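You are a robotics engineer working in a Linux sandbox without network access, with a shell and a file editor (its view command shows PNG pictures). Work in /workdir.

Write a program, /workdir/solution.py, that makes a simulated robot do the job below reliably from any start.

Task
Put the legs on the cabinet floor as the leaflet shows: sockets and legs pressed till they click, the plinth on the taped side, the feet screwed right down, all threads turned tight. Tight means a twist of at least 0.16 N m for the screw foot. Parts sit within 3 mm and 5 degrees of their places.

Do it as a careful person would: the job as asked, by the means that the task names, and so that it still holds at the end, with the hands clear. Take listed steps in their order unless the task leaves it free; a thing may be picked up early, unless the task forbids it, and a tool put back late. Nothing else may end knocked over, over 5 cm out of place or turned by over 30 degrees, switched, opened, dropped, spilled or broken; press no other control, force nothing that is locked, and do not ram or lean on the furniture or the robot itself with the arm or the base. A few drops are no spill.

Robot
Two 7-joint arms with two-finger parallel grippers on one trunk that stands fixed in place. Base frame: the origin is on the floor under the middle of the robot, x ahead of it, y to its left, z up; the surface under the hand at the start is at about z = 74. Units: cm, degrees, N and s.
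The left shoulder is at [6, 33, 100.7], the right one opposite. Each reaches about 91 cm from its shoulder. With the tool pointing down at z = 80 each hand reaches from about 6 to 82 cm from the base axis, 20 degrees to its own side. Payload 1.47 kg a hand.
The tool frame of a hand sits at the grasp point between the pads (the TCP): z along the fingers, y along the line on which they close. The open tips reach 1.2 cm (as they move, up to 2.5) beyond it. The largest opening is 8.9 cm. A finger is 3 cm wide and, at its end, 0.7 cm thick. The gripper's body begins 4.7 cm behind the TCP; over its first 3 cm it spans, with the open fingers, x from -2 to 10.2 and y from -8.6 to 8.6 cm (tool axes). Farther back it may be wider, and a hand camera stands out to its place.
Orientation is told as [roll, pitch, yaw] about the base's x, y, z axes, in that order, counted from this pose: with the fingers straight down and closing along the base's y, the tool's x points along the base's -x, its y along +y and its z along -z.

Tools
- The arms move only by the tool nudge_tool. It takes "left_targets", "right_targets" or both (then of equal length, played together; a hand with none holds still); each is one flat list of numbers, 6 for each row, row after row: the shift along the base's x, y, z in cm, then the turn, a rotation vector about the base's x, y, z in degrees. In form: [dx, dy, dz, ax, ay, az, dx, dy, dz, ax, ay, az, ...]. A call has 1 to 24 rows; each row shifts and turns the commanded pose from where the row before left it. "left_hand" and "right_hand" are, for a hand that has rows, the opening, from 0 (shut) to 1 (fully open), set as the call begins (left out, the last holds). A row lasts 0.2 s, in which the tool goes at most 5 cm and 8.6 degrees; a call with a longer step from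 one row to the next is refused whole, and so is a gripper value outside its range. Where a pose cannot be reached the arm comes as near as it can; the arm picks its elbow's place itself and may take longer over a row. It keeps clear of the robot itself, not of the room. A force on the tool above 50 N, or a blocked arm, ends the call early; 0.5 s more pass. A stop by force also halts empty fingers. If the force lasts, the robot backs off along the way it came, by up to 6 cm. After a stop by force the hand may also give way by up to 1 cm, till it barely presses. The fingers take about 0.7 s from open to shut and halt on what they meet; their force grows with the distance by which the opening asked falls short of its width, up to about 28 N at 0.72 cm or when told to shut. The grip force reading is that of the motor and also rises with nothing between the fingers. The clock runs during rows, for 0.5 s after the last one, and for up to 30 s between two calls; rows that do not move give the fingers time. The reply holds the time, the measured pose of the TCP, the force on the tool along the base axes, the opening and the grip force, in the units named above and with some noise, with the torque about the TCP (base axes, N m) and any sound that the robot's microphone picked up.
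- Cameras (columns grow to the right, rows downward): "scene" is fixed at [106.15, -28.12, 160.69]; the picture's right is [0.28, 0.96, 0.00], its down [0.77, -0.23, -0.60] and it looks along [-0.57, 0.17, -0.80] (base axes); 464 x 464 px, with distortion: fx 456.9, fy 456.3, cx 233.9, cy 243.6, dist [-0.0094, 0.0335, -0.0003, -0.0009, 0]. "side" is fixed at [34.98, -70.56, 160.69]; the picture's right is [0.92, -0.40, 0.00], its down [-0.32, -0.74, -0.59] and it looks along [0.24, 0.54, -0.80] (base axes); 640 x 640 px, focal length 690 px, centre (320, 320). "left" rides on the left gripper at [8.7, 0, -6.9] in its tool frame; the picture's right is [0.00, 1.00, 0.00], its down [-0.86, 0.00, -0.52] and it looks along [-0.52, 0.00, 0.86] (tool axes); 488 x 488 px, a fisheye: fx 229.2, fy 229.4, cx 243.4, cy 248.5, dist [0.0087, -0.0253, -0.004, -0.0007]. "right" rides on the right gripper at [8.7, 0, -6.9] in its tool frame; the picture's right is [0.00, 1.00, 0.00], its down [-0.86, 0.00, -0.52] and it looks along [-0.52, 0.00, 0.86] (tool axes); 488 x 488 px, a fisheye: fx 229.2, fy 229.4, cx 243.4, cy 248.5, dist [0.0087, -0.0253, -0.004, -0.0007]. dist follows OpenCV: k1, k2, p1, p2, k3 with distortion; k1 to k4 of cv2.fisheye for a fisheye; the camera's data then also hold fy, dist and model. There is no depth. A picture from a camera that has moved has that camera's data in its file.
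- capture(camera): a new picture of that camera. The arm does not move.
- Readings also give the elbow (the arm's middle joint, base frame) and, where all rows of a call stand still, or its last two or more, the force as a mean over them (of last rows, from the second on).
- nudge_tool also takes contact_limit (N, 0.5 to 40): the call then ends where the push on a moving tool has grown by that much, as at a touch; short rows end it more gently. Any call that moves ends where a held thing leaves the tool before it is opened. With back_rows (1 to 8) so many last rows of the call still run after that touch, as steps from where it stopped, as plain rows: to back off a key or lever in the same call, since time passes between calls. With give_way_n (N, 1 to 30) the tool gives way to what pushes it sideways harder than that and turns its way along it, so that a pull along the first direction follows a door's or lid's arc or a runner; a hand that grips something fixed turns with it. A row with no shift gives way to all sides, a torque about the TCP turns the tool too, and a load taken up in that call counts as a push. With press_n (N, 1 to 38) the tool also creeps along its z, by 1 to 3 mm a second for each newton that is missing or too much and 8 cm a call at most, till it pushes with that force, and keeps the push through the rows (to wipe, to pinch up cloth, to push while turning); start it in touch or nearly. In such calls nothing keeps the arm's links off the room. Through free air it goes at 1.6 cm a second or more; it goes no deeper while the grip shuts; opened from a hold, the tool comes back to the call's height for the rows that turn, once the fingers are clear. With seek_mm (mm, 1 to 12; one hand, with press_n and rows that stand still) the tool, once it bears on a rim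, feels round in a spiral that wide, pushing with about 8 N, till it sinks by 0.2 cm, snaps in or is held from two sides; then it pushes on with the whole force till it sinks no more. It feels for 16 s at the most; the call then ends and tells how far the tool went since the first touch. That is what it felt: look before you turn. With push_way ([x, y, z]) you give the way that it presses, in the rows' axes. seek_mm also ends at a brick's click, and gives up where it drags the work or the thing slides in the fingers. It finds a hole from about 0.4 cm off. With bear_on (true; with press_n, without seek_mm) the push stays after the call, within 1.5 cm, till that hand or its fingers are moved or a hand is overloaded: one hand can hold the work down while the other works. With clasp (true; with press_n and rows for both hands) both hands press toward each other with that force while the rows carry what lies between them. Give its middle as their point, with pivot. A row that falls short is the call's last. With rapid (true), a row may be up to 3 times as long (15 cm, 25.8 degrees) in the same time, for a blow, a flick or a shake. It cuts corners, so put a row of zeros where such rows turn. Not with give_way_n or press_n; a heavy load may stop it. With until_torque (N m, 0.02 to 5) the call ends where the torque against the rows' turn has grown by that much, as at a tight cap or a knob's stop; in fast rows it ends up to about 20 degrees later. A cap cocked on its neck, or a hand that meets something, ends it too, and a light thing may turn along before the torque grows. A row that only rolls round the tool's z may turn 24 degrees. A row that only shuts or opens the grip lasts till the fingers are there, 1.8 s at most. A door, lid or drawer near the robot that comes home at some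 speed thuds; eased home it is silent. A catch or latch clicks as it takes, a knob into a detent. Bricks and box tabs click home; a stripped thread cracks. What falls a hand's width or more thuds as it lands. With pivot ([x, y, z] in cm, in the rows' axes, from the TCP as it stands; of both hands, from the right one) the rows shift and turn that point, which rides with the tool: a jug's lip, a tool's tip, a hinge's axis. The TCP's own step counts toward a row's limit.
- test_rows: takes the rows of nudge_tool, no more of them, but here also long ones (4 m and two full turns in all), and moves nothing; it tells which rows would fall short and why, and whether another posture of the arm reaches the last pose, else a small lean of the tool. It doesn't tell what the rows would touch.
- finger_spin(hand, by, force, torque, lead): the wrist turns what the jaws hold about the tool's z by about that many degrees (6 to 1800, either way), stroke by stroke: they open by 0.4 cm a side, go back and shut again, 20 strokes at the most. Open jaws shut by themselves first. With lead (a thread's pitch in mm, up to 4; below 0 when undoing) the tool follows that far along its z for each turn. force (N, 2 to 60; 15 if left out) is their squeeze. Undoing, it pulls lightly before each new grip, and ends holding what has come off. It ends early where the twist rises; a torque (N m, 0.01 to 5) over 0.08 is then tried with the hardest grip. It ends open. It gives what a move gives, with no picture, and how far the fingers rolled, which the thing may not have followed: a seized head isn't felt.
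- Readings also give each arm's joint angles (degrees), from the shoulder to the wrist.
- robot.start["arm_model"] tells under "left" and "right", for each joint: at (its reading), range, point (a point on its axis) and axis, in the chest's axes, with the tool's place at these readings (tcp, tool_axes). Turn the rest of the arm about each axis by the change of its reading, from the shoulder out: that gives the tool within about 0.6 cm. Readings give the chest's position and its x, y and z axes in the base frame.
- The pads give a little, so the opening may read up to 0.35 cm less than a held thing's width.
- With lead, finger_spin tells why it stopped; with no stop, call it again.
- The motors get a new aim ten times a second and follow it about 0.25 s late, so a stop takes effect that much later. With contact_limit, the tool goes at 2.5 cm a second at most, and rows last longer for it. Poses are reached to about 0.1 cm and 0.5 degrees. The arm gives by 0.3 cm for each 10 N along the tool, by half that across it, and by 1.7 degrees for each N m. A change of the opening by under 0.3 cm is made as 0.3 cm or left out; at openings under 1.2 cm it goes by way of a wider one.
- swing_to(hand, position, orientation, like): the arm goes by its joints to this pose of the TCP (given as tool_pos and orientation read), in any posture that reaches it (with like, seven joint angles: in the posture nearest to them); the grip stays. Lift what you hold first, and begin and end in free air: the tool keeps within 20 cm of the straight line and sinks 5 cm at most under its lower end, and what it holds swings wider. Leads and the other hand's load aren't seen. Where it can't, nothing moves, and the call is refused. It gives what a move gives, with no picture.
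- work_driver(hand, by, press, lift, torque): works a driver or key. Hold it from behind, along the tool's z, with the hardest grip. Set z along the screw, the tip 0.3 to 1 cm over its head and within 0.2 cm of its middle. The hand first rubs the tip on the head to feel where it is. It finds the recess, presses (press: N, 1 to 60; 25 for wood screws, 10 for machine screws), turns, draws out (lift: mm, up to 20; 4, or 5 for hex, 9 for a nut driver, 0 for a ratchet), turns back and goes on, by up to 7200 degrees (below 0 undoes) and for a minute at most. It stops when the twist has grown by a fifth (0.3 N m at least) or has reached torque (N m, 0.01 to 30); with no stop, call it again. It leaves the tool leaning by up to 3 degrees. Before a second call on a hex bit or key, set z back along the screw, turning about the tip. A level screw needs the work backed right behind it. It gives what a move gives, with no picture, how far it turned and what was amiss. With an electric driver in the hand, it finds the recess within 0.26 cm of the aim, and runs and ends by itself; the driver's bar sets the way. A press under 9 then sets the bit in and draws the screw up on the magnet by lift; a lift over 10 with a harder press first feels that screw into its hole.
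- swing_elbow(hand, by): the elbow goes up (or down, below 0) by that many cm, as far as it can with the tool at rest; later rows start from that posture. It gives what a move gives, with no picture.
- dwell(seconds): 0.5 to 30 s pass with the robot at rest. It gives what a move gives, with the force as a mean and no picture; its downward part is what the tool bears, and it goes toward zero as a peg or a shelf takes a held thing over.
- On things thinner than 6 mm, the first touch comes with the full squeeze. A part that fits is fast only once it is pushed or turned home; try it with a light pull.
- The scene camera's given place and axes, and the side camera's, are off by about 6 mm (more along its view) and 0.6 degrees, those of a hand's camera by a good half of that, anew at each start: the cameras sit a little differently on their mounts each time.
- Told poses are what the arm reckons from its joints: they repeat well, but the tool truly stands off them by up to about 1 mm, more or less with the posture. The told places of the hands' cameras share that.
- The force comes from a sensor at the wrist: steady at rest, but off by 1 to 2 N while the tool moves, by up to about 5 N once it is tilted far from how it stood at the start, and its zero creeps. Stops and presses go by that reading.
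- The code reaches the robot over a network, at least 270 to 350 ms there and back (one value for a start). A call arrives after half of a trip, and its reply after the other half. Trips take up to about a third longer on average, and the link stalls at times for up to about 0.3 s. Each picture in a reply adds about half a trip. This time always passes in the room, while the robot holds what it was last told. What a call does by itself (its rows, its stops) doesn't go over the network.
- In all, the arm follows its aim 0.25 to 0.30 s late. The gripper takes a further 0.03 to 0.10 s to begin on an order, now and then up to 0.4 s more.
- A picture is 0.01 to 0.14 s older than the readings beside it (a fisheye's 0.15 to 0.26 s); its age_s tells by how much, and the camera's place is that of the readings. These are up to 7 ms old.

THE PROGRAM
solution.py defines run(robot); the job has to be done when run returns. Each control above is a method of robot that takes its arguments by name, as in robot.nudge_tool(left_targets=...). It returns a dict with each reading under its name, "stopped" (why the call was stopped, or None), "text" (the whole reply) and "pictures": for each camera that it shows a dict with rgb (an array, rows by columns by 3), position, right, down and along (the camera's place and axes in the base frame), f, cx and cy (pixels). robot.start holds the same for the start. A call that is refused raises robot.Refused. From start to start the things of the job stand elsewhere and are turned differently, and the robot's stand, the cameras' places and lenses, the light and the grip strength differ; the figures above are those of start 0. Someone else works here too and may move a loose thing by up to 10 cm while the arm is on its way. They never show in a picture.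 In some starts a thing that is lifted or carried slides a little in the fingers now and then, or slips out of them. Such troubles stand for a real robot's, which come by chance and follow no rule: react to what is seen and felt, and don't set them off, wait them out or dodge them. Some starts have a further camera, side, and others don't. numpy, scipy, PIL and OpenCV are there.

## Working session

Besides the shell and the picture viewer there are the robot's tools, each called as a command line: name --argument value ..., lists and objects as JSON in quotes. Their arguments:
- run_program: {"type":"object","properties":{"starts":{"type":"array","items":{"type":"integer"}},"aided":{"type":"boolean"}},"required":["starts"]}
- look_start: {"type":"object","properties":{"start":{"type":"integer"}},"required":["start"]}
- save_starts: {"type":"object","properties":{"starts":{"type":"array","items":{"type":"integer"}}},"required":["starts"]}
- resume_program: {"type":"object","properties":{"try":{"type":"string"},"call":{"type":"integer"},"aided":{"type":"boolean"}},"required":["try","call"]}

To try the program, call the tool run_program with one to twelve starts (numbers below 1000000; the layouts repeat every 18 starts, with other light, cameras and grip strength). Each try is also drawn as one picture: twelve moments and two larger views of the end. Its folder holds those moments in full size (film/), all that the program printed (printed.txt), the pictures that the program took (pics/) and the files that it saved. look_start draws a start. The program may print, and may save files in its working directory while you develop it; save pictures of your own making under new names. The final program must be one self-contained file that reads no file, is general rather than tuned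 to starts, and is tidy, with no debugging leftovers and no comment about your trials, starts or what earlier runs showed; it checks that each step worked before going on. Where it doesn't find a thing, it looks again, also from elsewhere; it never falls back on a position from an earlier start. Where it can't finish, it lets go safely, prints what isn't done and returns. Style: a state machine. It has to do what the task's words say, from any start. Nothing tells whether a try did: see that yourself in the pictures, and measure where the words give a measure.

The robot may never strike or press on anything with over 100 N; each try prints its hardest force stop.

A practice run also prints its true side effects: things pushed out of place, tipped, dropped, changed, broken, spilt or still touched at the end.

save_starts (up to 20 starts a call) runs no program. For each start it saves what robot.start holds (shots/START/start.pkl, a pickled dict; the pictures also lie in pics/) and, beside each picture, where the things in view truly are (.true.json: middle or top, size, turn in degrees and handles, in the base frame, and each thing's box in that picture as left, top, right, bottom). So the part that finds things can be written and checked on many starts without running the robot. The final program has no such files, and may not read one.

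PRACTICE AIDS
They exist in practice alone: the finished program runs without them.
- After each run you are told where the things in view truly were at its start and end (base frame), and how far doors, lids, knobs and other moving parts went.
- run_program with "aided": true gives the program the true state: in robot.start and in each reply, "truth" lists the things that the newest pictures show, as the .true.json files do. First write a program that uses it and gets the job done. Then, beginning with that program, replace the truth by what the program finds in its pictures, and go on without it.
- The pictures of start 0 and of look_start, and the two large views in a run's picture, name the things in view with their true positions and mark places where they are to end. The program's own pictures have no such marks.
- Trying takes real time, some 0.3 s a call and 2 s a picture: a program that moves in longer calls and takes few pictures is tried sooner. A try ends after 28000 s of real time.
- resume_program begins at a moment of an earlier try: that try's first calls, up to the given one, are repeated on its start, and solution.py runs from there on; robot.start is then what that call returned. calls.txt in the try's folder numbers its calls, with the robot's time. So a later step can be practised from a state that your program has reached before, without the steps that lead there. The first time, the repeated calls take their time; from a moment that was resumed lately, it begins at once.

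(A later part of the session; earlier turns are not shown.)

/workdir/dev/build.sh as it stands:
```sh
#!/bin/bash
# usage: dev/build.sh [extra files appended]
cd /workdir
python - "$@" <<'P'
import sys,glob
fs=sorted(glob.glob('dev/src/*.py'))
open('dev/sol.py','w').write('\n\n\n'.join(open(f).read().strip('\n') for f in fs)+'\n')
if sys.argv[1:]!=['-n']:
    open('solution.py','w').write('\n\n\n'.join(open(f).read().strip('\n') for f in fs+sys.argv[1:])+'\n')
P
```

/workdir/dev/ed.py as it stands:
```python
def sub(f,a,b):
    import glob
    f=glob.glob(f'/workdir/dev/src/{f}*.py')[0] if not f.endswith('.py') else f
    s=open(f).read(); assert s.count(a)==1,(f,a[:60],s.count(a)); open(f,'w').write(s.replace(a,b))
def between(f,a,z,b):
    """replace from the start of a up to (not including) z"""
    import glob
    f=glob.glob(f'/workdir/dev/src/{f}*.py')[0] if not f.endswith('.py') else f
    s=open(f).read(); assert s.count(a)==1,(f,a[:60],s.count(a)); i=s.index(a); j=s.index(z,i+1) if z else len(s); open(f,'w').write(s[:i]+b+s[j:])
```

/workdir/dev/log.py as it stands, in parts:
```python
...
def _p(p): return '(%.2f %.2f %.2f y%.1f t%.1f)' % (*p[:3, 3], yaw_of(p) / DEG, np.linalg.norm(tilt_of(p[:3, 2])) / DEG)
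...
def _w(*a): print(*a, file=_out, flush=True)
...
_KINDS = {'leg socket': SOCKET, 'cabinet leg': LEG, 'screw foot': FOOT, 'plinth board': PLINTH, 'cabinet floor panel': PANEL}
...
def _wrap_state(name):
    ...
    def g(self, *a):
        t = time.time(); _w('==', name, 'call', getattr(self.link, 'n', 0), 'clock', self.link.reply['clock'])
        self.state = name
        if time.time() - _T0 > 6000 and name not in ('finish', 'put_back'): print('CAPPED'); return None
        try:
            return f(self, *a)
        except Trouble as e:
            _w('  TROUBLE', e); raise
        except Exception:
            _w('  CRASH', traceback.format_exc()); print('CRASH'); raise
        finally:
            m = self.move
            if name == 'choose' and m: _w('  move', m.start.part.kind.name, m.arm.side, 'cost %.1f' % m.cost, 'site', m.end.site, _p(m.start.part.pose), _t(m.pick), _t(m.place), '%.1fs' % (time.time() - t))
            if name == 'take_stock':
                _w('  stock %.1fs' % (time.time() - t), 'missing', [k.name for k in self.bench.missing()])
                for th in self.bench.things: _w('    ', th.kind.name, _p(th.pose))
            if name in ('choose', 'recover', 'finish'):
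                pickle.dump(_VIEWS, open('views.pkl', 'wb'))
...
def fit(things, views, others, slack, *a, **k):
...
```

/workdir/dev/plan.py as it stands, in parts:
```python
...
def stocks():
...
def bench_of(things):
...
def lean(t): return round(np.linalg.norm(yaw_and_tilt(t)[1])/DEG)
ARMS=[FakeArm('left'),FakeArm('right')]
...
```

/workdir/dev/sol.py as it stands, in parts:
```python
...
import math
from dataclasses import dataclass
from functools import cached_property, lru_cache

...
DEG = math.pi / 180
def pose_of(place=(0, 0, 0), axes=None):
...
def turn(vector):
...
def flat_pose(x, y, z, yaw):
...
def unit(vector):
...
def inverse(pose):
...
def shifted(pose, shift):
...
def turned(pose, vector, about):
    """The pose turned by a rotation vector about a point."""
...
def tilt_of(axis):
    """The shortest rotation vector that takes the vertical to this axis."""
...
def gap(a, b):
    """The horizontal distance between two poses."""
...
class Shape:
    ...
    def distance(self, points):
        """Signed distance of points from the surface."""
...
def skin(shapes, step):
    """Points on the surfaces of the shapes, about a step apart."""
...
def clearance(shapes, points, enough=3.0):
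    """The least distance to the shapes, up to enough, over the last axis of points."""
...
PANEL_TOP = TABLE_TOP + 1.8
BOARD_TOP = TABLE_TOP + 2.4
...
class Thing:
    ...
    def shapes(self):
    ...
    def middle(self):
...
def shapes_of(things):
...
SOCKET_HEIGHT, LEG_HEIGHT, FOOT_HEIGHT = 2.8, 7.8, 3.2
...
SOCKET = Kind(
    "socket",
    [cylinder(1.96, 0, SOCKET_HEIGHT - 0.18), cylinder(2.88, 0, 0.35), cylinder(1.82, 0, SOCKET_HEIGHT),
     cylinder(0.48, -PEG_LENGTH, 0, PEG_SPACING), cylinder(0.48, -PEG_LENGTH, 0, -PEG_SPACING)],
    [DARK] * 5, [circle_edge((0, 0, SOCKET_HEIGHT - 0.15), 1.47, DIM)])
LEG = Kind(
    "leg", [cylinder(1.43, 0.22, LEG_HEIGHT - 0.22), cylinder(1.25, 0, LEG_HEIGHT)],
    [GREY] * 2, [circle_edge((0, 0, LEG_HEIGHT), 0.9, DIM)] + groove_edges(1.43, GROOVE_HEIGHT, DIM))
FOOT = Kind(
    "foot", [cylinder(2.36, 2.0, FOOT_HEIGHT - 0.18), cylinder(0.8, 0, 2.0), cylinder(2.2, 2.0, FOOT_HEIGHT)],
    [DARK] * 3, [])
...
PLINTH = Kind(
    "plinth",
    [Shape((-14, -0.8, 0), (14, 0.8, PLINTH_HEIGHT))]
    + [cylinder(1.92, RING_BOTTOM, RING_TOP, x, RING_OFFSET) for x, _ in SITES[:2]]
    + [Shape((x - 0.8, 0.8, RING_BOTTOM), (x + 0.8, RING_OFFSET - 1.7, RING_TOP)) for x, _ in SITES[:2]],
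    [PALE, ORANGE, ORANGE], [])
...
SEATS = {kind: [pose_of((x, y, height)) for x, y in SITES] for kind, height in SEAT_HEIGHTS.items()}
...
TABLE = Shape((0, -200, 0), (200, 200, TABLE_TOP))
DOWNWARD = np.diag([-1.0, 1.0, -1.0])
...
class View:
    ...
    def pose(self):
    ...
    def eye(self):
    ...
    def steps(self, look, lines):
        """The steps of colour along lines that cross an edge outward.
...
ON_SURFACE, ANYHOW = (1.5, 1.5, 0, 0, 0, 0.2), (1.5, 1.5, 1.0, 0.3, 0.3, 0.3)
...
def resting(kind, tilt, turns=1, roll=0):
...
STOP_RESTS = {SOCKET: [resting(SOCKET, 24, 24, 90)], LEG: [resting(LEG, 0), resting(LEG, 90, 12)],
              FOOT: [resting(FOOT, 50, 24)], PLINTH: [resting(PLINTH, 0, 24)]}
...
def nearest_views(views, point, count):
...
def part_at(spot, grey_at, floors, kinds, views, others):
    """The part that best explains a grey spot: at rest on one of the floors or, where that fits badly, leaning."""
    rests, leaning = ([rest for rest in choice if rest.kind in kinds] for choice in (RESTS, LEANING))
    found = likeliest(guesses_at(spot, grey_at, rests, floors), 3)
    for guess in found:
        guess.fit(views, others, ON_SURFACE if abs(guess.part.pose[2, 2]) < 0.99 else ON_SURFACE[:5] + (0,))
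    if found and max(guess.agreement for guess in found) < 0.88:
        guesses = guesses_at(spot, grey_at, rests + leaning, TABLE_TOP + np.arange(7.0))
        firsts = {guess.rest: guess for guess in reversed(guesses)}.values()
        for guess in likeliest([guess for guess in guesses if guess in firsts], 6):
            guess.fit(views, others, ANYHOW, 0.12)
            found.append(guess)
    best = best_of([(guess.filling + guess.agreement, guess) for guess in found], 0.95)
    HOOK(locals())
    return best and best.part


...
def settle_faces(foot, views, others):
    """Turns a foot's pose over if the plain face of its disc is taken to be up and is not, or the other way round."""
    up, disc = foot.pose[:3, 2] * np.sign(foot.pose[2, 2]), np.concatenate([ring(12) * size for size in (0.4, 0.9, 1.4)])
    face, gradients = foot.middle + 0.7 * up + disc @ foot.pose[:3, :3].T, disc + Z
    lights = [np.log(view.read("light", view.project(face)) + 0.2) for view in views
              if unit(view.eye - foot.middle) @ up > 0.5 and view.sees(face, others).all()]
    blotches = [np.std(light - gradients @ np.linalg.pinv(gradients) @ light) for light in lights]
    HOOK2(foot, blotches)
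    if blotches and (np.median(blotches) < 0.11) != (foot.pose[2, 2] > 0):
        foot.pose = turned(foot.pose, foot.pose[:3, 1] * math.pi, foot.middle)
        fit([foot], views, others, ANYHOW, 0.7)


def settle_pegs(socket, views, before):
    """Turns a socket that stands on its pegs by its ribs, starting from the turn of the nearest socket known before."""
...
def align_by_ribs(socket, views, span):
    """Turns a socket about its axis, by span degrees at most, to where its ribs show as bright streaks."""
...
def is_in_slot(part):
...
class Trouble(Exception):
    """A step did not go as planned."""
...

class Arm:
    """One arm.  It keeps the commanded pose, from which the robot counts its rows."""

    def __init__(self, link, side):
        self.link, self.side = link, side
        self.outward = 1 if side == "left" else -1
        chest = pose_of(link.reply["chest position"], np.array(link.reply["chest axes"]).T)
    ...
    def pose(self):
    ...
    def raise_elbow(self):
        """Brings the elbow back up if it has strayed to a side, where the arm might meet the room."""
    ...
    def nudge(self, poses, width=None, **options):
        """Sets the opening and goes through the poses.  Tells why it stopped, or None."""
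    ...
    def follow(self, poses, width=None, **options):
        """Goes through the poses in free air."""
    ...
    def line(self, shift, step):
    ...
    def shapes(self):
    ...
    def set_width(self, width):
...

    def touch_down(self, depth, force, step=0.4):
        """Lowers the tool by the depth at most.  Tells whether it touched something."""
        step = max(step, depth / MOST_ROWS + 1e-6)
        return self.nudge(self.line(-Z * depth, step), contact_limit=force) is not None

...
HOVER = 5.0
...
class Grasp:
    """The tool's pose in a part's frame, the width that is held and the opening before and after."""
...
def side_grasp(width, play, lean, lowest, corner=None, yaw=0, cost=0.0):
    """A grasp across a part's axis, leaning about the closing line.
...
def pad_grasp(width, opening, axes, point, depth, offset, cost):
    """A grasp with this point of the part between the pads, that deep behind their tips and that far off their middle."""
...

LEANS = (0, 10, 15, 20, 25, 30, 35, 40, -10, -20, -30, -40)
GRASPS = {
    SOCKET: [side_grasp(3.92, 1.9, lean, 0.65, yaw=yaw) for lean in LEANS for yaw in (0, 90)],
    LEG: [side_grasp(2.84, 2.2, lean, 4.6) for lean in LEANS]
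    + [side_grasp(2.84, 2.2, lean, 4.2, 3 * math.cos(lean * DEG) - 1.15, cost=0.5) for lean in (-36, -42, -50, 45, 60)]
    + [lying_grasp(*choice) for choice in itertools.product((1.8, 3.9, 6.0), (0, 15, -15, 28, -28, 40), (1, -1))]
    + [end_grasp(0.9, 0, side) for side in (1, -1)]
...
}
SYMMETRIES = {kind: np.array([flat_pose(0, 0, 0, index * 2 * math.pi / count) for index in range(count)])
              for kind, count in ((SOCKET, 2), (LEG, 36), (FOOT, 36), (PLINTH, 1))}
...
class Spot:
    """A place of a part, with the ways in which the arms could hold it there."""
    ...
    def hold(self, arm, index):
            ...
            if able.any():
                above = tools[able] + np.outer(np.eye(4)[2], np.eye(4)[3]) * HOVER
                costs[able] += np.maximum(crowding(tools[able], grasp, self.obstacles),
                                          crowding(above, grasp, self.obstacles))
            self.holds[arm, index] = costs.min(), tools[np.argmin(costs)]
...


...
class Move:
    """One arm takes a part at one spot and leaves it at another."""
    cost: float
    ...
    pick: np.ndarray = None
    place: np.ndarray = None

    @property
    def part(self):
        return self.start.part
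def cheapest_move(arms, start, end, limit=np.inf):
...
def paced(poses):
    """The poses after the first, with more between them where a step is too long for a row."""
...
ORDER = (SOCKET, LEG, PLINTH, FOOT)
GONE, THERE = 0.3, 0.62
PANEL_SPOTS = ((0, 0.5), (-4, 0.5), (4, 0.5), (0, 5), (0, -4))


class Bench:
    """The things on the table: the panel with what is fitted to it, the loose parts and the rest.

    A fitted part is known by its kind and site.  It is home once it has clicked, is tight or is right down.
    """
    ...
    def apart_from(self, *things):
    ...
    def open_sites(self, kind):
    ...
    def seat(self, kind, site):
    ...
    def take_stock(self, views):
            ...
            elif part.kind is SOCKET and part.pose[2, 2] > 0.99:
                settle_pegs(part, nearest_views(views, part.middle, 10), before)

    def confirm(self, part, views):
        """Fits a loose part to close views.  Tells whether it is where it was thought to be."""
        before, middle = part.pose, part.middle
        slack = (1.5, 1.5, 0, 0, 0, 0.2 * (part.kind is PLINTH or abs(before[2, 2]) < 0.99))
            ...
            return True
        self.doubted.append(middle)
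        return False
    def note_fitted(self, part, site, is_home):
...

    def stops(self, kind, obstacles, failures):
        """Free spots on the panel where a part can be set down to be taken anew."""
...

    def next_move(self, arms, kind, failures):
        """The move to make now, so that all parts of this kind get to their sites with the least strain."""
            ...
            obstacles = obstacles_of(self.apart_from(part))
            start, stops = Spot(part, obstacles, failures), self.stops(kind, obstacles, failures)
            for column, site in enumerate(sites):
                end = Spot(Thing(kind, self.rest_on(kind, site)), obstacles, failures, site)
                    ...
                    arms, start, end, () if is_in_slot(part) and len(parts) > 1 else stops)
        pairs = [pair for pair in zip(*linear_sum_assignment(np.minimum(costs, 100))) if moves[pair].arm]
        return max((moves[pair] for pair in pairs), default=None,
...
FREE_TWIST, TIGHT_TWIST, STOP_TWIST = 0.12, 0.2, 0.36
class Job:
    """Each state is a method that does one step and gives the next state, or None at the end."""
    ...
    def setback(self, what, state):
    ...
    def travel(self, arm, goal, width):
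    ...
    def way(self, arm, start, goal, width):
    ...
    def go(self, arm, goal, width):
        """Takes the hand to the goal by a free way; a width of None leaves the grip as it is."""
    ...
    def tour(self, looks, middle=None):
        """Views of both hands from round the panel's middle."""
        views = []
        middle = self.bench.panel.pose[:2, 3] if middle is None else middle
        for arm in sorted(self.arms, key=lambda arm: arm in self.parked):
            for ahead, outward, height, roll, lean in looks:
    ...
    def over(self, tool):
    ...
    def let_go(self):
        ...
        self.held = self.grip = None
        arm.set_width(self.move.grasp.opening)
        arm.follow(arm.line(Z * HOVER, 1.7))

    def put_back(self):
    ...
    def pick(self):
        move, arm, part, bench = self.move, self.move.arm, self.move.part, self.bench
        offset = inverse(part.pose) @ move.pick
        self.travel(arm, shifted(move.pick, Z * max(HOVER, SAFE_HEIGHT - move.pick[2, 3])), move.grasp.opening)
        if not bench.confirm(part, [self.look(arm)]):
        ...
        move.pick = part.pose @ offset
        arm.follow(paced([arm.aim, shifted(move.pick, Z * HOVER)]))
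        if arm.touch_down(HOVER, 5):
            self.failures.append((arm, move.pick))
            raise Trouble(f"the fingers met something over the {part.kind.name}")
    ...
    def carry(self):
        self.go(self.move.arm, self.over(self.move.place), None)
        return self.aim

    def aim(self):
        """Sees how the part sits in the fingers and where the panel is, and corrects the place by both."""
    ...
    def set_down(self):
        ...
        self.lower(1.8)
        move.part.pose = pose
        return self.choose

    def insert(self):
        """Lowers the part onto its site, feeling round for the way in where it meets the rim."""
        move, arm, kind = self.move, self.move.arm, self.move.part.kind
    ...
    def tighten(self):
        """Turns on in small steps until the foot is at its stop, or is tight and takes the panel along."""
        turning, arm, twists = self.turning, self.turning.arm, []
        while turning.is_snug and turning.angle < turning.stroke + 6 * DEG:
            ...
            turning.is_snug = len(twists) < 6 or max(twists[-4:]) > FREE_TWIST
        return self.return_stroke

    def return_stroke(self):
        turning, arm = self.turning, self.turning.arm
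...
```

```bash
cd /workdir/dev; python - <<'E'
from ed import *
sub('40','    HOOK2(foot, blotches)\n','')
sub('40','    HOOK(locals())\n','')
# way off
sub('50','''class Arm:
''','''def way_off(tools):
    """The way nearest to straight up along which open fingers leave what lies between them."""
    closing = tools[..., :3, 1]
    return unit(Z - closing * closing[..., 2:])


class Arm:
''')
sub('50','''    def touch_down(self, depth, force, step=0.4):''','''    def touch_down(self, depth, force, step=0.4, up=Z):''')
sub('50','self.line(-Z * depth, step), contact_limit','self.line(-up * depth, step), contact_limit')
sub('60','''                above = tools[able] + np.outer(np.eye(4)[2], np.eye(4)[3]) * HOVER
''','''                above = tools[able]
                above[:, :3, 3] += way_off(above) * HOVER
''')
sub('60','''LEANS = (0,''','''def stud_grasp(lean):
    """A grasp on a foot's stud from its free end."""
    grasp = side_grasp(1.62, 2.2, lean, 1.55, 0.1)
    return Grasp(pose_of(Z * FOOT_HEIGHT, turn(Y * math.pi)) @ grasp.tool, grasp.width, grasp.opening)


def flange_grasp(lean):
    """A grasp on the rim of a socket's flange."""
    return pad_grasp(5.76, 7.6, turn(Y * lean * DEG) @ DOWNWARD, Z * 0.18, 0.9, 0, 1)


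LEANS = (0,''')
sub('60','''SYMMETRIES = {''','''TURNOVER_GRASPS = {
    SOCKET: [side_grasp(3.92, 1.9, lean, 1.2) for lean in (0, 20, -20, 40, -40)]
    + [flange_grasp(side * lean) for lean in (50, 70, 90, 110, 130, 145) for side in (1, -1)],
    FOOT: GRASPS[FOOT] + [stud_grasp(side * lean) for lean in (25, 40, 50, 65, 80) for side in (1, -1)],
}
SYMMETRIES = {''')
sub('60','''    place: np.ndarray = None

''','''    place: np.ndarray = None
    is_turnover: bool = False

''')
sub('70','''PANEL_SPOTS = ((0, 0.5), (-4, 0.5), (4, 0.5), (0, 5), (0, -4))
''','''PANEL_SPOTS = ((0, 0.5), (-4, 0.5), (4, 0.5), (0, 5), (0, -4))
BOARD_SPOTS = ((-7.4, -0.6), (0, -0.6), (7.4, -0.6))

# The tilts at which a fallen part is let go, so that it settles more upright than it lay; and what that detour costs.
TURNOVER_TILTS = {SOCKET: (24, 50, 70, 110), FOOT: (50, 65, 78, 90)}
TURNOVER_COST = 25
''')
between('70','    def stops(self','    def next_move','''    def stops(self, rests, obstacles, surfaces):
        """Parts in these rests on the free spots of the surfaces, where one can be set down to be taken anew."""
        spots = [surface.pose @ pose_of((*spot, 0)) for surface in surfaces if surface
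                 for spot in (PANEL_SPOTS if surface is self.panel else BOARD_SPOTS)]
        parts = [Thing(rest.kind, spot @ flat_pose(0, 0, 0, yaw * DEG) @ rest.pose)
                 for rest, spot in itertools.product(rests, spots) for yaw in range(0, 360, 20 if len(rest.yaws) > 1 else 360)]
        return [part for part in parts if clearance(obstacles, skin(part.shapes[:2], 1.5) + Z * 0.7) > 0.6]

    def turnover(self, arms, part, obstacles, failures):
        """The move that takes a fallen part anyhow and leaves it on a free spot as upright as can be."""
        def spot_of(thing):
            return Spot(thing, obstacles, failures, None, TURNOVER_GRASPS[part.kind], SYMMETRIES[LEG])

        start, best = spot_of(part), Move(np.inf)
        for tilt in TURNOVER_TILTS[part.kind]:
            if best.arm or tilt * DEG > np.linalg.norm(tilt_of(part.pose[:3, 2])) + 0.3:
                break
            for stop in self.stops([resting(part.kind, tilt, 2)], obstacles, [self.panel] + self.boards):
                move = cheapest_move(arms, start, spot_of(Thing(part.kind, shifted(stop.pose, Z * 0.6))), best.cost)
                best = replace(move, is_turnover=True) if move.arm else best
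        return best

''')
sub('70','''            start, stops = Spot(part, obstacles, failures), self.stops(kind, obstacles, failures)
''','''            start = Spot(part, obstacles, failures)
            stops = [Spot(stop, obstacles, failures) for stop in self.stops(STOP_RESTS[kind], obstacles, [self.panel])]
''')
sub('70','''        pairs = [pair for pair''','''            if kind in TURNOVER_TILTS and not is_in_slot(part) and costs[row].min() > TURNOVER_COST:
                move = self.turnover(arms, part, obstacles, failures)
                if move.cost + TURNOVER_COST < costs[row].min():
                    return move
        pairs = [pair for pair''')
sub('70','''                settle_pegs(part, nearest_views(views, part.middle, 10), before)
''','''                settle_pegs(part, nearest_views(views, part.middle, 10), before)
            elif part.kind is SOCKET and part.pose[2, 2] > 0.5:
                align_by_ribs(part, nearest_views(views, part.middle, 10), 44)
''')
sub('10','from dataclasses import dataclass\n','from dataclasses import dataclass, replace\n')
sub('80','''        arm.set_width(self.move.grasp.opening)
        arm.follow(arm.line(Z * HOVER, 1.7))
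''','''        arm.set_width(self.move.grasp.opening)
        arm.follow(arm.line(way_off(arm.aim) * HOVER, 1.7))
''')
sub('80','''        offset = inverse(part.pose) @ move.pick
        self.travel(arm, shifted(move.pick, Z * max(''','''        offset, up = inverse(part.pose) @ move.pick, way_off(move.pick)
        self.travel(arm, shifted(move.pick, up * max(''')
sub('80','''        arm.follow(paced([arm.aim, shifted(move.pick, Z * HOVER)]))
        if arm.touch_down(HOVER, 5):
            self.failures''','''        arm.follow(paced([arm.aim, shifted(move.pick, up * HOVER)]))
        if arm.touch_down(HOVER, 5, up=up):
            self.failures''')
sub('80','''        self.go(self.move.arm, self.over(self.move.place), None)
        return self.aim
''','''        self.go(self.move.arm, self.over(self.move.place), None)
        return self.set_down if self.move.is_turnover else self.aim
''')
sub('80','''        move.part.pose = pose
        return self.choose
''','''        move.part.pose = pose
        if move.is_turnover:
            return self.setback(f"a {move.part.kind.name} had to be turned over", self.survey)
        return self.choose
''')
between('80','        turning, arm, twists = self.turning, self.turning.arm, []','        return self.return_stroke\n\n    def return_stroke','''        turning, arm, twists, tight_turn = self.turning, self.turning.arm, [], 0.0
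        while turning.is_snug and turning.angle < turning.stroke + 6 * DEG:
            step = (0.7 if tight_turn else 1.5) * DEG
            turning.angle += step
            arm.follow([turned(arm.aim, -Z * step, turning.foot.pose[:3, 3])] * 3)
            twists.append(arm.twist)
            tight_turn = (tight_turn + step) * (twists[-1] > TIGHT_TWIST)
            if twists[-1] > STOP_TWIST or tight_turn > 36 * DEG:
                return self.leave_foot
            turning.is_snug = len(twists) < 6 or max(twists[-4:]) > FREE_TWIST
''')
E
./build.sh -n; cat plan.py; python a6.py 015 | cut -c1-250 | head -14
```

```text
"""offline: plan whole jobs from the first stock of runs. usage: plan.py [layouts]"""
from off import *
import os,time,copy
class FakeArm(Arm):
    def __init__(s,side): s.side=side; s.outward=1 if side=='left' else -1; s.shoulder=np.array([6,33*s.outward,100.7])
def stocks():
    f='/workdir/dev/v/stocks.pkl'; S=pickle.load(open(f,'rb')) if os.path.exists(f) else {}
    for r in sorted(glob.glob('/workdir/runs/0[1-9]*_start*/views.pkl')):
        lay=int(r.split('start')[1].split('/')[0])%18
        if lay not in S:
            L=pickle.load(open(r,'rb')); d=[d for d in L if d['tag']=='pick']
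            if d: S[lay]=d[0]['things']
    for s,(m,th) in pickle.load(open('/workdir/dev/v/found.pkl','rb')).items():
        if s%18 not in S and len(th)>=15: S[s%18]=th
    pickle.dump(S,open(f,'wb')); return S
def bench_of(things):
    B=Bench(); T=[Thing(KINDS[n],p.copy()) for n,p in things]
    B.panel=T[0]; B.leaflet=([t for t in T if t.kind is LEAFLET] or [None])[0]
    B.boards=([t for t in T if t.kind is BOARD]+[None,None])[:2]; B.loose=[t for t in T if t.kind in ORDER]; return B
def lean(t): return round(np.linalg.norm(yaw_and_tilt(t)[1])/DEG)
ARMS=[FakeArm('left'),FakeArm('right')]
def simulate(B):
    out=[]
    for kind in ORDER:
        for _ in range(8):
            if not B.open_sites(kind): break
            m=B.next_move(ARMS,kind,[])
            if not m: out.append(kind.name[0]+':NONE'); break
            if m.cost>2.9 or m.end.site is None: out.append('%s%s%s c%.0f l%d>%d r%d>%d'%(kind.name[0],'-' if m.end.site is None else m.end.site,m.arm.side[0].upper(),m.cost,lean(m.pick),lean(m.place),m.arm.roll(m.pick)/DEG,m.arm.roll(m.place)/DEG))
            if m.end.site is None: m.start.part.pose=m.end.part.pose
            else:
                B.note_fitted(m.start.part,m.end.site,True)
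                if kind is FOOT:
                    try:
                        t=best_turning(ARMS,m.start.part,obstacles_of(B.apart_from(m.start.part)),[])
                        if t.stroke<2.5 or t.stroke>4.9: out.append('stroke%d l%d'%(t.stroke/DEG+.5,lean(t.start)))
                    except Trouble: out.append('stroke NONE')
    return out
if __name__=='__main__':
    S=stocks()
    for lay in [int(a) for a in sys.argv[1:]] or sorted(S):
        t=time.time(); print(lay,'; '.join(simulate(bench_of(S[lay]))),'(%.0fs)'%(time.time()-t),flush=True)
015_start4 snaps 8 twists [0.66, 0.74, 0.67, 0.67] plinth tries 1 elbow 4 press 0 setbacks 0 heard set()
015_start7 snaps 8 twists [0.41, 0.37, 0.72, 0.57] plinth tries 1 elbow 7 press 0 setbacks 0 heard set()
015_start10 snaps 8 twists [0.67, 0.49, 0.65, 0.73] plinth tries 1 elbow 6 press 0 setbacks 0 heard set()
015_start11 snaps 8 twists [0.62, 0.6, 0.8, 0.42] plinth tries 6 elbow 4 press 0 setbacks 0 heard set()
015_start12 snaps 8 twists [0.65, 0.71, 0.74, 0.6] plinth tries 2 elbow 5 press 0 setbacks 0 heard set()
015_start13 snaps 8 twists [0.82, 0.55, 0.81, 0.47] plinth tries 1 elbow 8 press 0 setbacks 0 heard set()
015_start14 snaps 8 twists [0.53, 0.69, 0.77, 0.59] plinth tries 1 elbow 3 press 0 setbacks 1 heard set()
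015_start15 snaps 8 twists [0.69, 0.54, 0.8, 0.7] plinth tries 1 elbow 10 press 0 setbacks 0 heard set()
015_start16 snaps 8 twists [0.4, 0.42, 0.44, 0.38] plinth tries 7 elbow 4 press 0 setbacks 0 heard set()
015_start17 snaps 8 twists [0.51, 0.62, 0.87, 0.85] plinth tries 1 elbow 11 press 0 setbacks 0 heard set()
015_start20 snaps 8 twists [0.49, 0.53, 0.73, 0.68] plinth tries 1 elbow 4 press 0 setbacks 0 heard set()
015_start24 snaps 8 twists [0.76, 0.78, 0.64, 0.46] plinth tries 1 elbow 8 press 0 setbacks 0 heard set()
```

```bash
cd /workdir/dev; cat > x18.py <<'E'
"""offline: random fallen parts -> can the planner get them to their sites?"""
from plan import *
import random,collections
S=stocks(); rng=random.Random(int(sys.argv[1])); tally=collections.defaultdict(list)
CASES=[(FOOT,180),(FOOT,90),(FOOT,50),(FOOT,150),(SOCKET,110),(SOCKET,180),(SOCKET,40),(LEG,90),(LEG,70),(PLINTH,35)]
def tiltd(p): return np.linalg.norm(tilt_of(p.pose[:3,2]))/DEG
for n in range(int(sys.argv[2])):
    kind,tilt=CASES[n%len(CASES)]; lay=rng.choice(sorted(S)); B=bench_of(S[lay])
    for k in ORDER:
        parts=[p for p in B.loose if p.kind is k]; sites=list(range(len(parts))); rng.shuffle(sites)
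        for p,s in list(zip(parts,sites))[:len(parts)-(k is kind)]: B.note_fitted(p,s,True)
        if k is kind: break
    part=[p for p in B.loose if p.kind is kind][0]; src=part.pose[:2,3].copy(); dst=B.seat(kind,B.open_sites(kind)[0])[:2,3]
    if math.dist(src,B.panel.pose[:2,3])>32: src=B.boards[kind in (FOOT,PLINTH)].pose[:2,3]
    for _ in range(500):
        xy=src+(dst-src)*rng.random()+np.array([rng.gauss(0,5),rng.gauss(0,5)])
        surf=[t for t in [B.panel]+B.boards if t and t.shapes[0].distance(np.array([[*xy,75]]))[0]<0]
        floor=surf[0].pose[2,3] if surf else 74
        if kind is PLINTH:
            rp=Thing(kind,pose_of(axes=turn(-X*tilt*DEG))); rp=shifted(rp.pose,-Z*skin(rp.shapes,.3)[:,2].min())
        else: rp=resting(kind,tilt,1,rng.random()*180).pose
        part.pose=flat_pose(*xy,floor,rng.random()*6.28)@rp
        if clearance(shapes_of(B.apart_from(part)),skin(part.shapes,0.6))>-0.05: break
    out=[]; t=time.time(); ok=False
    for _ in range(4):
        m=B.next_move(ARMS,kind,[])
        if not m: out.append('NONE'); break
        out.append('%s c%.0f l%d>%d'%('T%.0f'%tiltd(m.end.part) if m.is_turnover else m.end.site,m.cost,lean(m.pick),lean(m.place)))
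        if m.end.site is not None: ok=True; break
        part.pose=m.end.part.pose
        if m.is_turnover:
            td=tiltd(part); new={FOOT:50 if td<85 else 90,SOCKET:24 if td<85 else 110}[kind]; ax=part.pose[:3,2]
            fl=PANEL_TOP if B.panel.shapes[0].distance(np.array([[*part.middle[:2],75]]))[0]<0 else BOARD_TOP
            part.pose=flat_pose(*part.middle[:2],fl,math.atan2(ax[1],ax[0]))@resting(kind,new,1,90).pose
    tally[kind.name,tilt].append(ok)
    print(lay,kind.name,tilt,'at %.0f %.0f %.1f'%(*xy,floor),'; '.join(out),'%.0fs'%(time.time()-t),flush=True)
print({k:'%d/%d'%(sum(v),len(v)) for k,v in tally.items()})
E
(timeout 560 python x18.py 1 40 > v/o1.txt 2>&1 & timeout 560 python x18.py 2 40 > v/o2.txt 2>&1; wait); cat v/o1.txt v/o2.txt | sort -k2,3 -s
```

```text
5 foot 150 at 57 -36 76.4 T65 c8 l35>50; 1 c4 l15>35 49s
17 foot 150 at 34 -41 74.0 T65 c8 l56>35; 1 c3 l30>20 57s
17 foot 150 at 38 -40 74.0 T65 c8 l35>50; 1 c4 l15>35 53s
14 foot 150 at 71 -4 75.8 T65 c9 l35>50; 2 c5 l20>35 31s
16 foot 150 at 70 -39 76.4 T65 c9 l43>50; 3 c8 l0>50 42s
10 foot 150 at 70 -17 75.8 T90 c7 l23>50; None c5 l25>15; 0 c3 l20>30 102s
4 foot 180 at 86 -31 74.0 T78 c12 l50>52; 3 c4 l20>30 27s
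4 foot 180 at 81 -39 76.4 T78 c11 l50>52; 1 c3 l30>20 32s
2 foot 180 at 72 -18 75.8 T78 c31 l50>52; 2 c4 l26>25 47s
5 foot 180 at 63 -32 76.4 T78 c11 l50>52; 1 c4 l30>20 44s
1 foot 180 at 88 -2 74.0 NONE 40s
0 foot 180 at 42 -15 75.8 T78 c11 l50>52; 2 c4 l21>30 67s
9 foot 180 at 78 -6 75.8 NONE 43s
17 foot 50 at 60 -18 75.8 3 c4 l22>30 1s
8 foot 50 at 31 -22 74.0 0 c7 l17>40 2s
10 foot 50 at 79 -27 74.0 0 c6 l15>40 0s
11 foot 50 at 42 -18 74.0 1 c9 l18>50 2s
0 foot 50 at 50 -27 75.8 NONE 59s
5 foot 50 at 67 -14 75.8 1 c5 l18>35 1s
6 foot 90 at 51 -39 76.4 1 c11 l50>40 51s
10 foot 90 at 74 -39 76.4 3 c14 l41>50 38s
15 foot 90 at 58 -39 76.4 1 c13 l40>50 68s
8 foot 90 at 54 -42 76.4 3 c10 l50>40 23s
13 foot 90 at 49 -2 75.8 3 c11 l40>50 48s
17 foot 90 at 39 -47 74.0 T65 c5 l23>35; 2 c5 l10>40 63s
13 leg 70 at 64 16 76.4 3 c6 l30>40 0s
17 leg 70 at 57 7 76.4 2 c8 l26>45 0s
17 leg 70 at 46 -8 75.8 2 c7 l40>30 0s
15 leg 70 at 57 4 76.4 0 c6 l40>30 0s
3 leg 70 at 64 9 76.4 2 c6 l40>30 0s
2 leg 90 at 57 -3 74.0 NONE 9s
9 leg 90 at 68 17 76.4 2 c12 l45>45 1s
5 leg 90 at 62 -1 75.8 None c3 l1>0; 1 c11 l48>42 8s
0 leg 90 at 52 6 76.4 None c3 l5>0; 1 c11 l48>42 8s
7 leg 90 at 53 10 76.4 0 c11 l54>36 1s
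7 plinth 35 at 47 -12 75.8 NONE 0s
14 plinth 35 at 58 -4 75.8 0 c5 l36>10 0s
12 plinth 35 at 54 -43 76.4 0 c3 l35>0 0s
12 plinth 35 at 52 -11 75.8 0 c4 l36>10 0s
11 plinth 35 at 55 -14 75.8 0 c4 l36>10 0s
12 socket 110 at 60 -6 75.8 T50 c5 l20>40; 1 c1 l14>10 4s
2 socket 110 at 74 -6 75.8 T24 c10 l40>46; 2 c2 l4>20 4s
11 socket 110 at 59 -17 75.8 T24 c9 l40>46; 1 c1 l14>10 4s
16 socket 110 at 70 -16 75.8 T50 c6 l27>40; 3 c1 l14>10 3s
1 socket 110 at 61 11 75.8 T24 c13 l40>46; 1 c2 l4>20 6s
5 socket 110 at 52 -3 75.8 T24 c9 l40>46; 2 c1 l14>10 3s
17 socket 180 at 52 1 75.8 T110 c6 l35>35; T24 c9 l40>46; 0 c1 l14>10 9s
3 socket 180 at 66 4 76.4 T110 c6 l35>35; T24 c10 l41>46; 3 c2 l9>15 5s
15 socket 180 at 48 -11 75.8 T110 c6 l35>35; T24 c9 l40>46; 1 c1 l14>10 6s
1 socket 180 at 65 27 76.4 T110 c6 l35>35; T24 c10 l40>46; 3 c2 l4>20 6s
3 socket 180 at 61 -3 75.8 T110 c6 l35>35; T70 c5 l9>40; 1 c1 l14>10 8s
11 socket 40 at 56 -4 75.8 0 c2 l28>15 0s
17 socket 40 at 49 5 76.4 2 c4 l33>20 0s
17 socket 40 at 58 -5 75.8 2 c2 l20>20 0s
2 socket 40 at 67 11 76.4 0 c2 l33>10 0s
5 socket 40 at 70 5 76.4 3 c3 l31>15 0s
```

```bash
cd /workdir/dev; python - <<'E'
from ed import *
sub('80','''        """Views of both hands from round the panel's middle."""
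        views = []
        middle = self.bench.panel.pose[:2, 3] if middle is None else middle
''','''        """Views of both hands from round the panel's middle, and from a little elsewhere after each setback."""
        views = []
        middle = (self.bench.panel.pose[:2, 3] if middle is None else middle) + 3 * np.sin(self.setbacks * np.array((2.4, 1.3)))
''')
between('70','        before, middle = part.pose, part.middle','        self.doubted.append','''        before, middle, enough = part.pose, part.middle, 0.55 if is_in_slot(part) else 0.45
        slack = ON_SURFACE if part.kind is PLINTH or abs(before[2, 2]) < 0.99 else ON_SURFACE[:5] + (0,)
        if fit([part], views, shapes_of(self.apart_from(part)) + [TABLE], slack, 0.7) > enough and gap(before, part.pose) < 0.8:
            return True
''')
E
cat > e_inject.py <<'E'
import random
MOST_SECONDS, MOST_SETBACKS = 3600, 22
_carry, _reach, _init = Job.carry, Job.reach_foot, Job.__init__
def _init2(self, robot):
    _init(self, robot); self.rng = r = random.Random(str(robot.start['left_joint angles']) + _SALT)
    self.todo = {SOCKET: {r.randrange(4)}, LEG: {r.randrange(4)}, PLINTH: {0} if r.random() < 0.35 else set(), FOOT: set(r.sample(range(4), 2))}
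    self.screwed = 0
Job.__init__ = _init2
def carry_(self):
    move = self.move; kind = move.part.kind; arm = move.arm; n = len(SEATS[kind]) - len(self.bench.open_sites(kind))
    if n not in self.todo[kind]: return _carry(self)
    self.todo[kind].discard(n); arm.raise_elbow()
    poses = self.way(arm, arm.aim, self.over(move.place), None); cut = self.rng.randrange(min(1, len(poses) - 1), len(poses))
    arm.follow([arm.aim] + poses[:cut]); at = arm.pose @ self.held
    arm.nudge(poses[cut:cut + 2] + poses[cut:cut + 2][-1:] * 4, move.grasp.opening)
    _w('DROP', kind.name, _p(at))
    if arm.aim[2, 3] < 90: arm.nudge(arm.line(Z * (90 - arm.aim[2, 3]), 3))
    arm.set_width(0)
    raise Trouble('let go on purpose: ' + kind.name)
carry_.__name__ = 'carry'; Job.carry = carry_
def reach_(self):
    self.screwed += 1
    if self.screwed == 1: return _reach(self)
    self.bench.home.add(self.key); self.gauged.add(self.key); return self.choose
Job.reach_foot = reach_
_stock = Job.take_stock
def stock_(self, views):
    r = _stock(self, views); T = []
    for d in _VIEWS[-22:]:
        for t in d['truth'] or []:
            if t['name'] in _KINDS and d['tag'] == self.last_tour and t['tilt'] and not any(math.dist(t['centre'], u['centre']) < 0.5 for u in T): T.append(t)
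    _w('  TRUE', *['%s %s t%d;' % (_KINDS[t['name']].name, t['centre'], t['tilt']) for t in T]); return r
Job.take_stock = stock_; Job.last_tour = 'survey'
_SALT = 'a'
E
sed -i 's/time.time() - _T0 > 6000/time.time() - _T0 > 7500/' log.py
./build.sh log.py e_inject.py 2>&1 || true; cat build.sh; cd ..; dev/build.sh dev/log.py dev/e_inject.py; python -c "import solution"; cd dev; timeout 500 python plan.py 0 7 9 12 15 17 11
```

```text
Traceback (most recent call last):
  File "<stdin>", line 5, in <module>
  File "<stdin>", line 5, in <genexpr>
FileNotFoundError: [Errno 2] No such file or directory: 'log.py'
#!/bin/bash
# usage: dev/build.sh [extra files appended]
cd /workdir
python - "$@" <<'P'
import sys,glob
fs=sorted(glob.glob('dev/src/*.py'))
open('dev/sol.py','w').write('\n\n\n'.join(open(f).read().strip('\n') for f in fs)+'\n')
if sys.argv[1:]!=['-n']:
    open('solution.py','w').write('\n\n\n'.join(open(f).read().strip('\n') for f in fs+sys.argv[1:])+'\n')
P
0 l-L c3 l10>0 r9>38; l2R c10 l48>42 r86>2; stroke300 l0; stroke300 l0; stroke290 l0; stroke300 l0 (23s)
7 l-L c4 l15>15 r10>-31; l1R c10 l48>42 r110>5; stroke290 l0; stroke290 l0; stroke300 l0; stroke300 l0 (23s)
9 s2R c3 l20>20 r42>-8; l-L c8 l30>10 r15>30; l0R c11 l54>36 r81>-118; f-R c4 l15>15 r3>-101; f0R c3 l20>30 r-86>0; stroke120 l25; stroke290 l0; stroke300 l0 (51s)
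12 l-L c6 l15>15 r55>-33; l1R c10 l48>42 r108>3; stroke290 l0; stroke290 l0; stroke290 l0; stroke300 l0 (23s)
15 l-L c5 l0>0 r-43>-13; l1R c10 l48>42 r119>-1; stroke290 l0; stroke290 l0; stroke290 l0; stroke290 l10 (26s)
17 l-L c3 l10>0 r20>41; l0R c10 l48>42 r88>2; f3L c5 l24>30 r-86>17; stroke300 l0; stroke290 l0; stroke290 l0; stroke300 l0 (24s)
11 stroke290 l0; stroke290 l0; stroke300 l0 (13s)
```

```bash
cd /workdir; dev/build.sh dev/log.py dev/e_inject.py; python -c "import solution"
```

```text
(no output)
```

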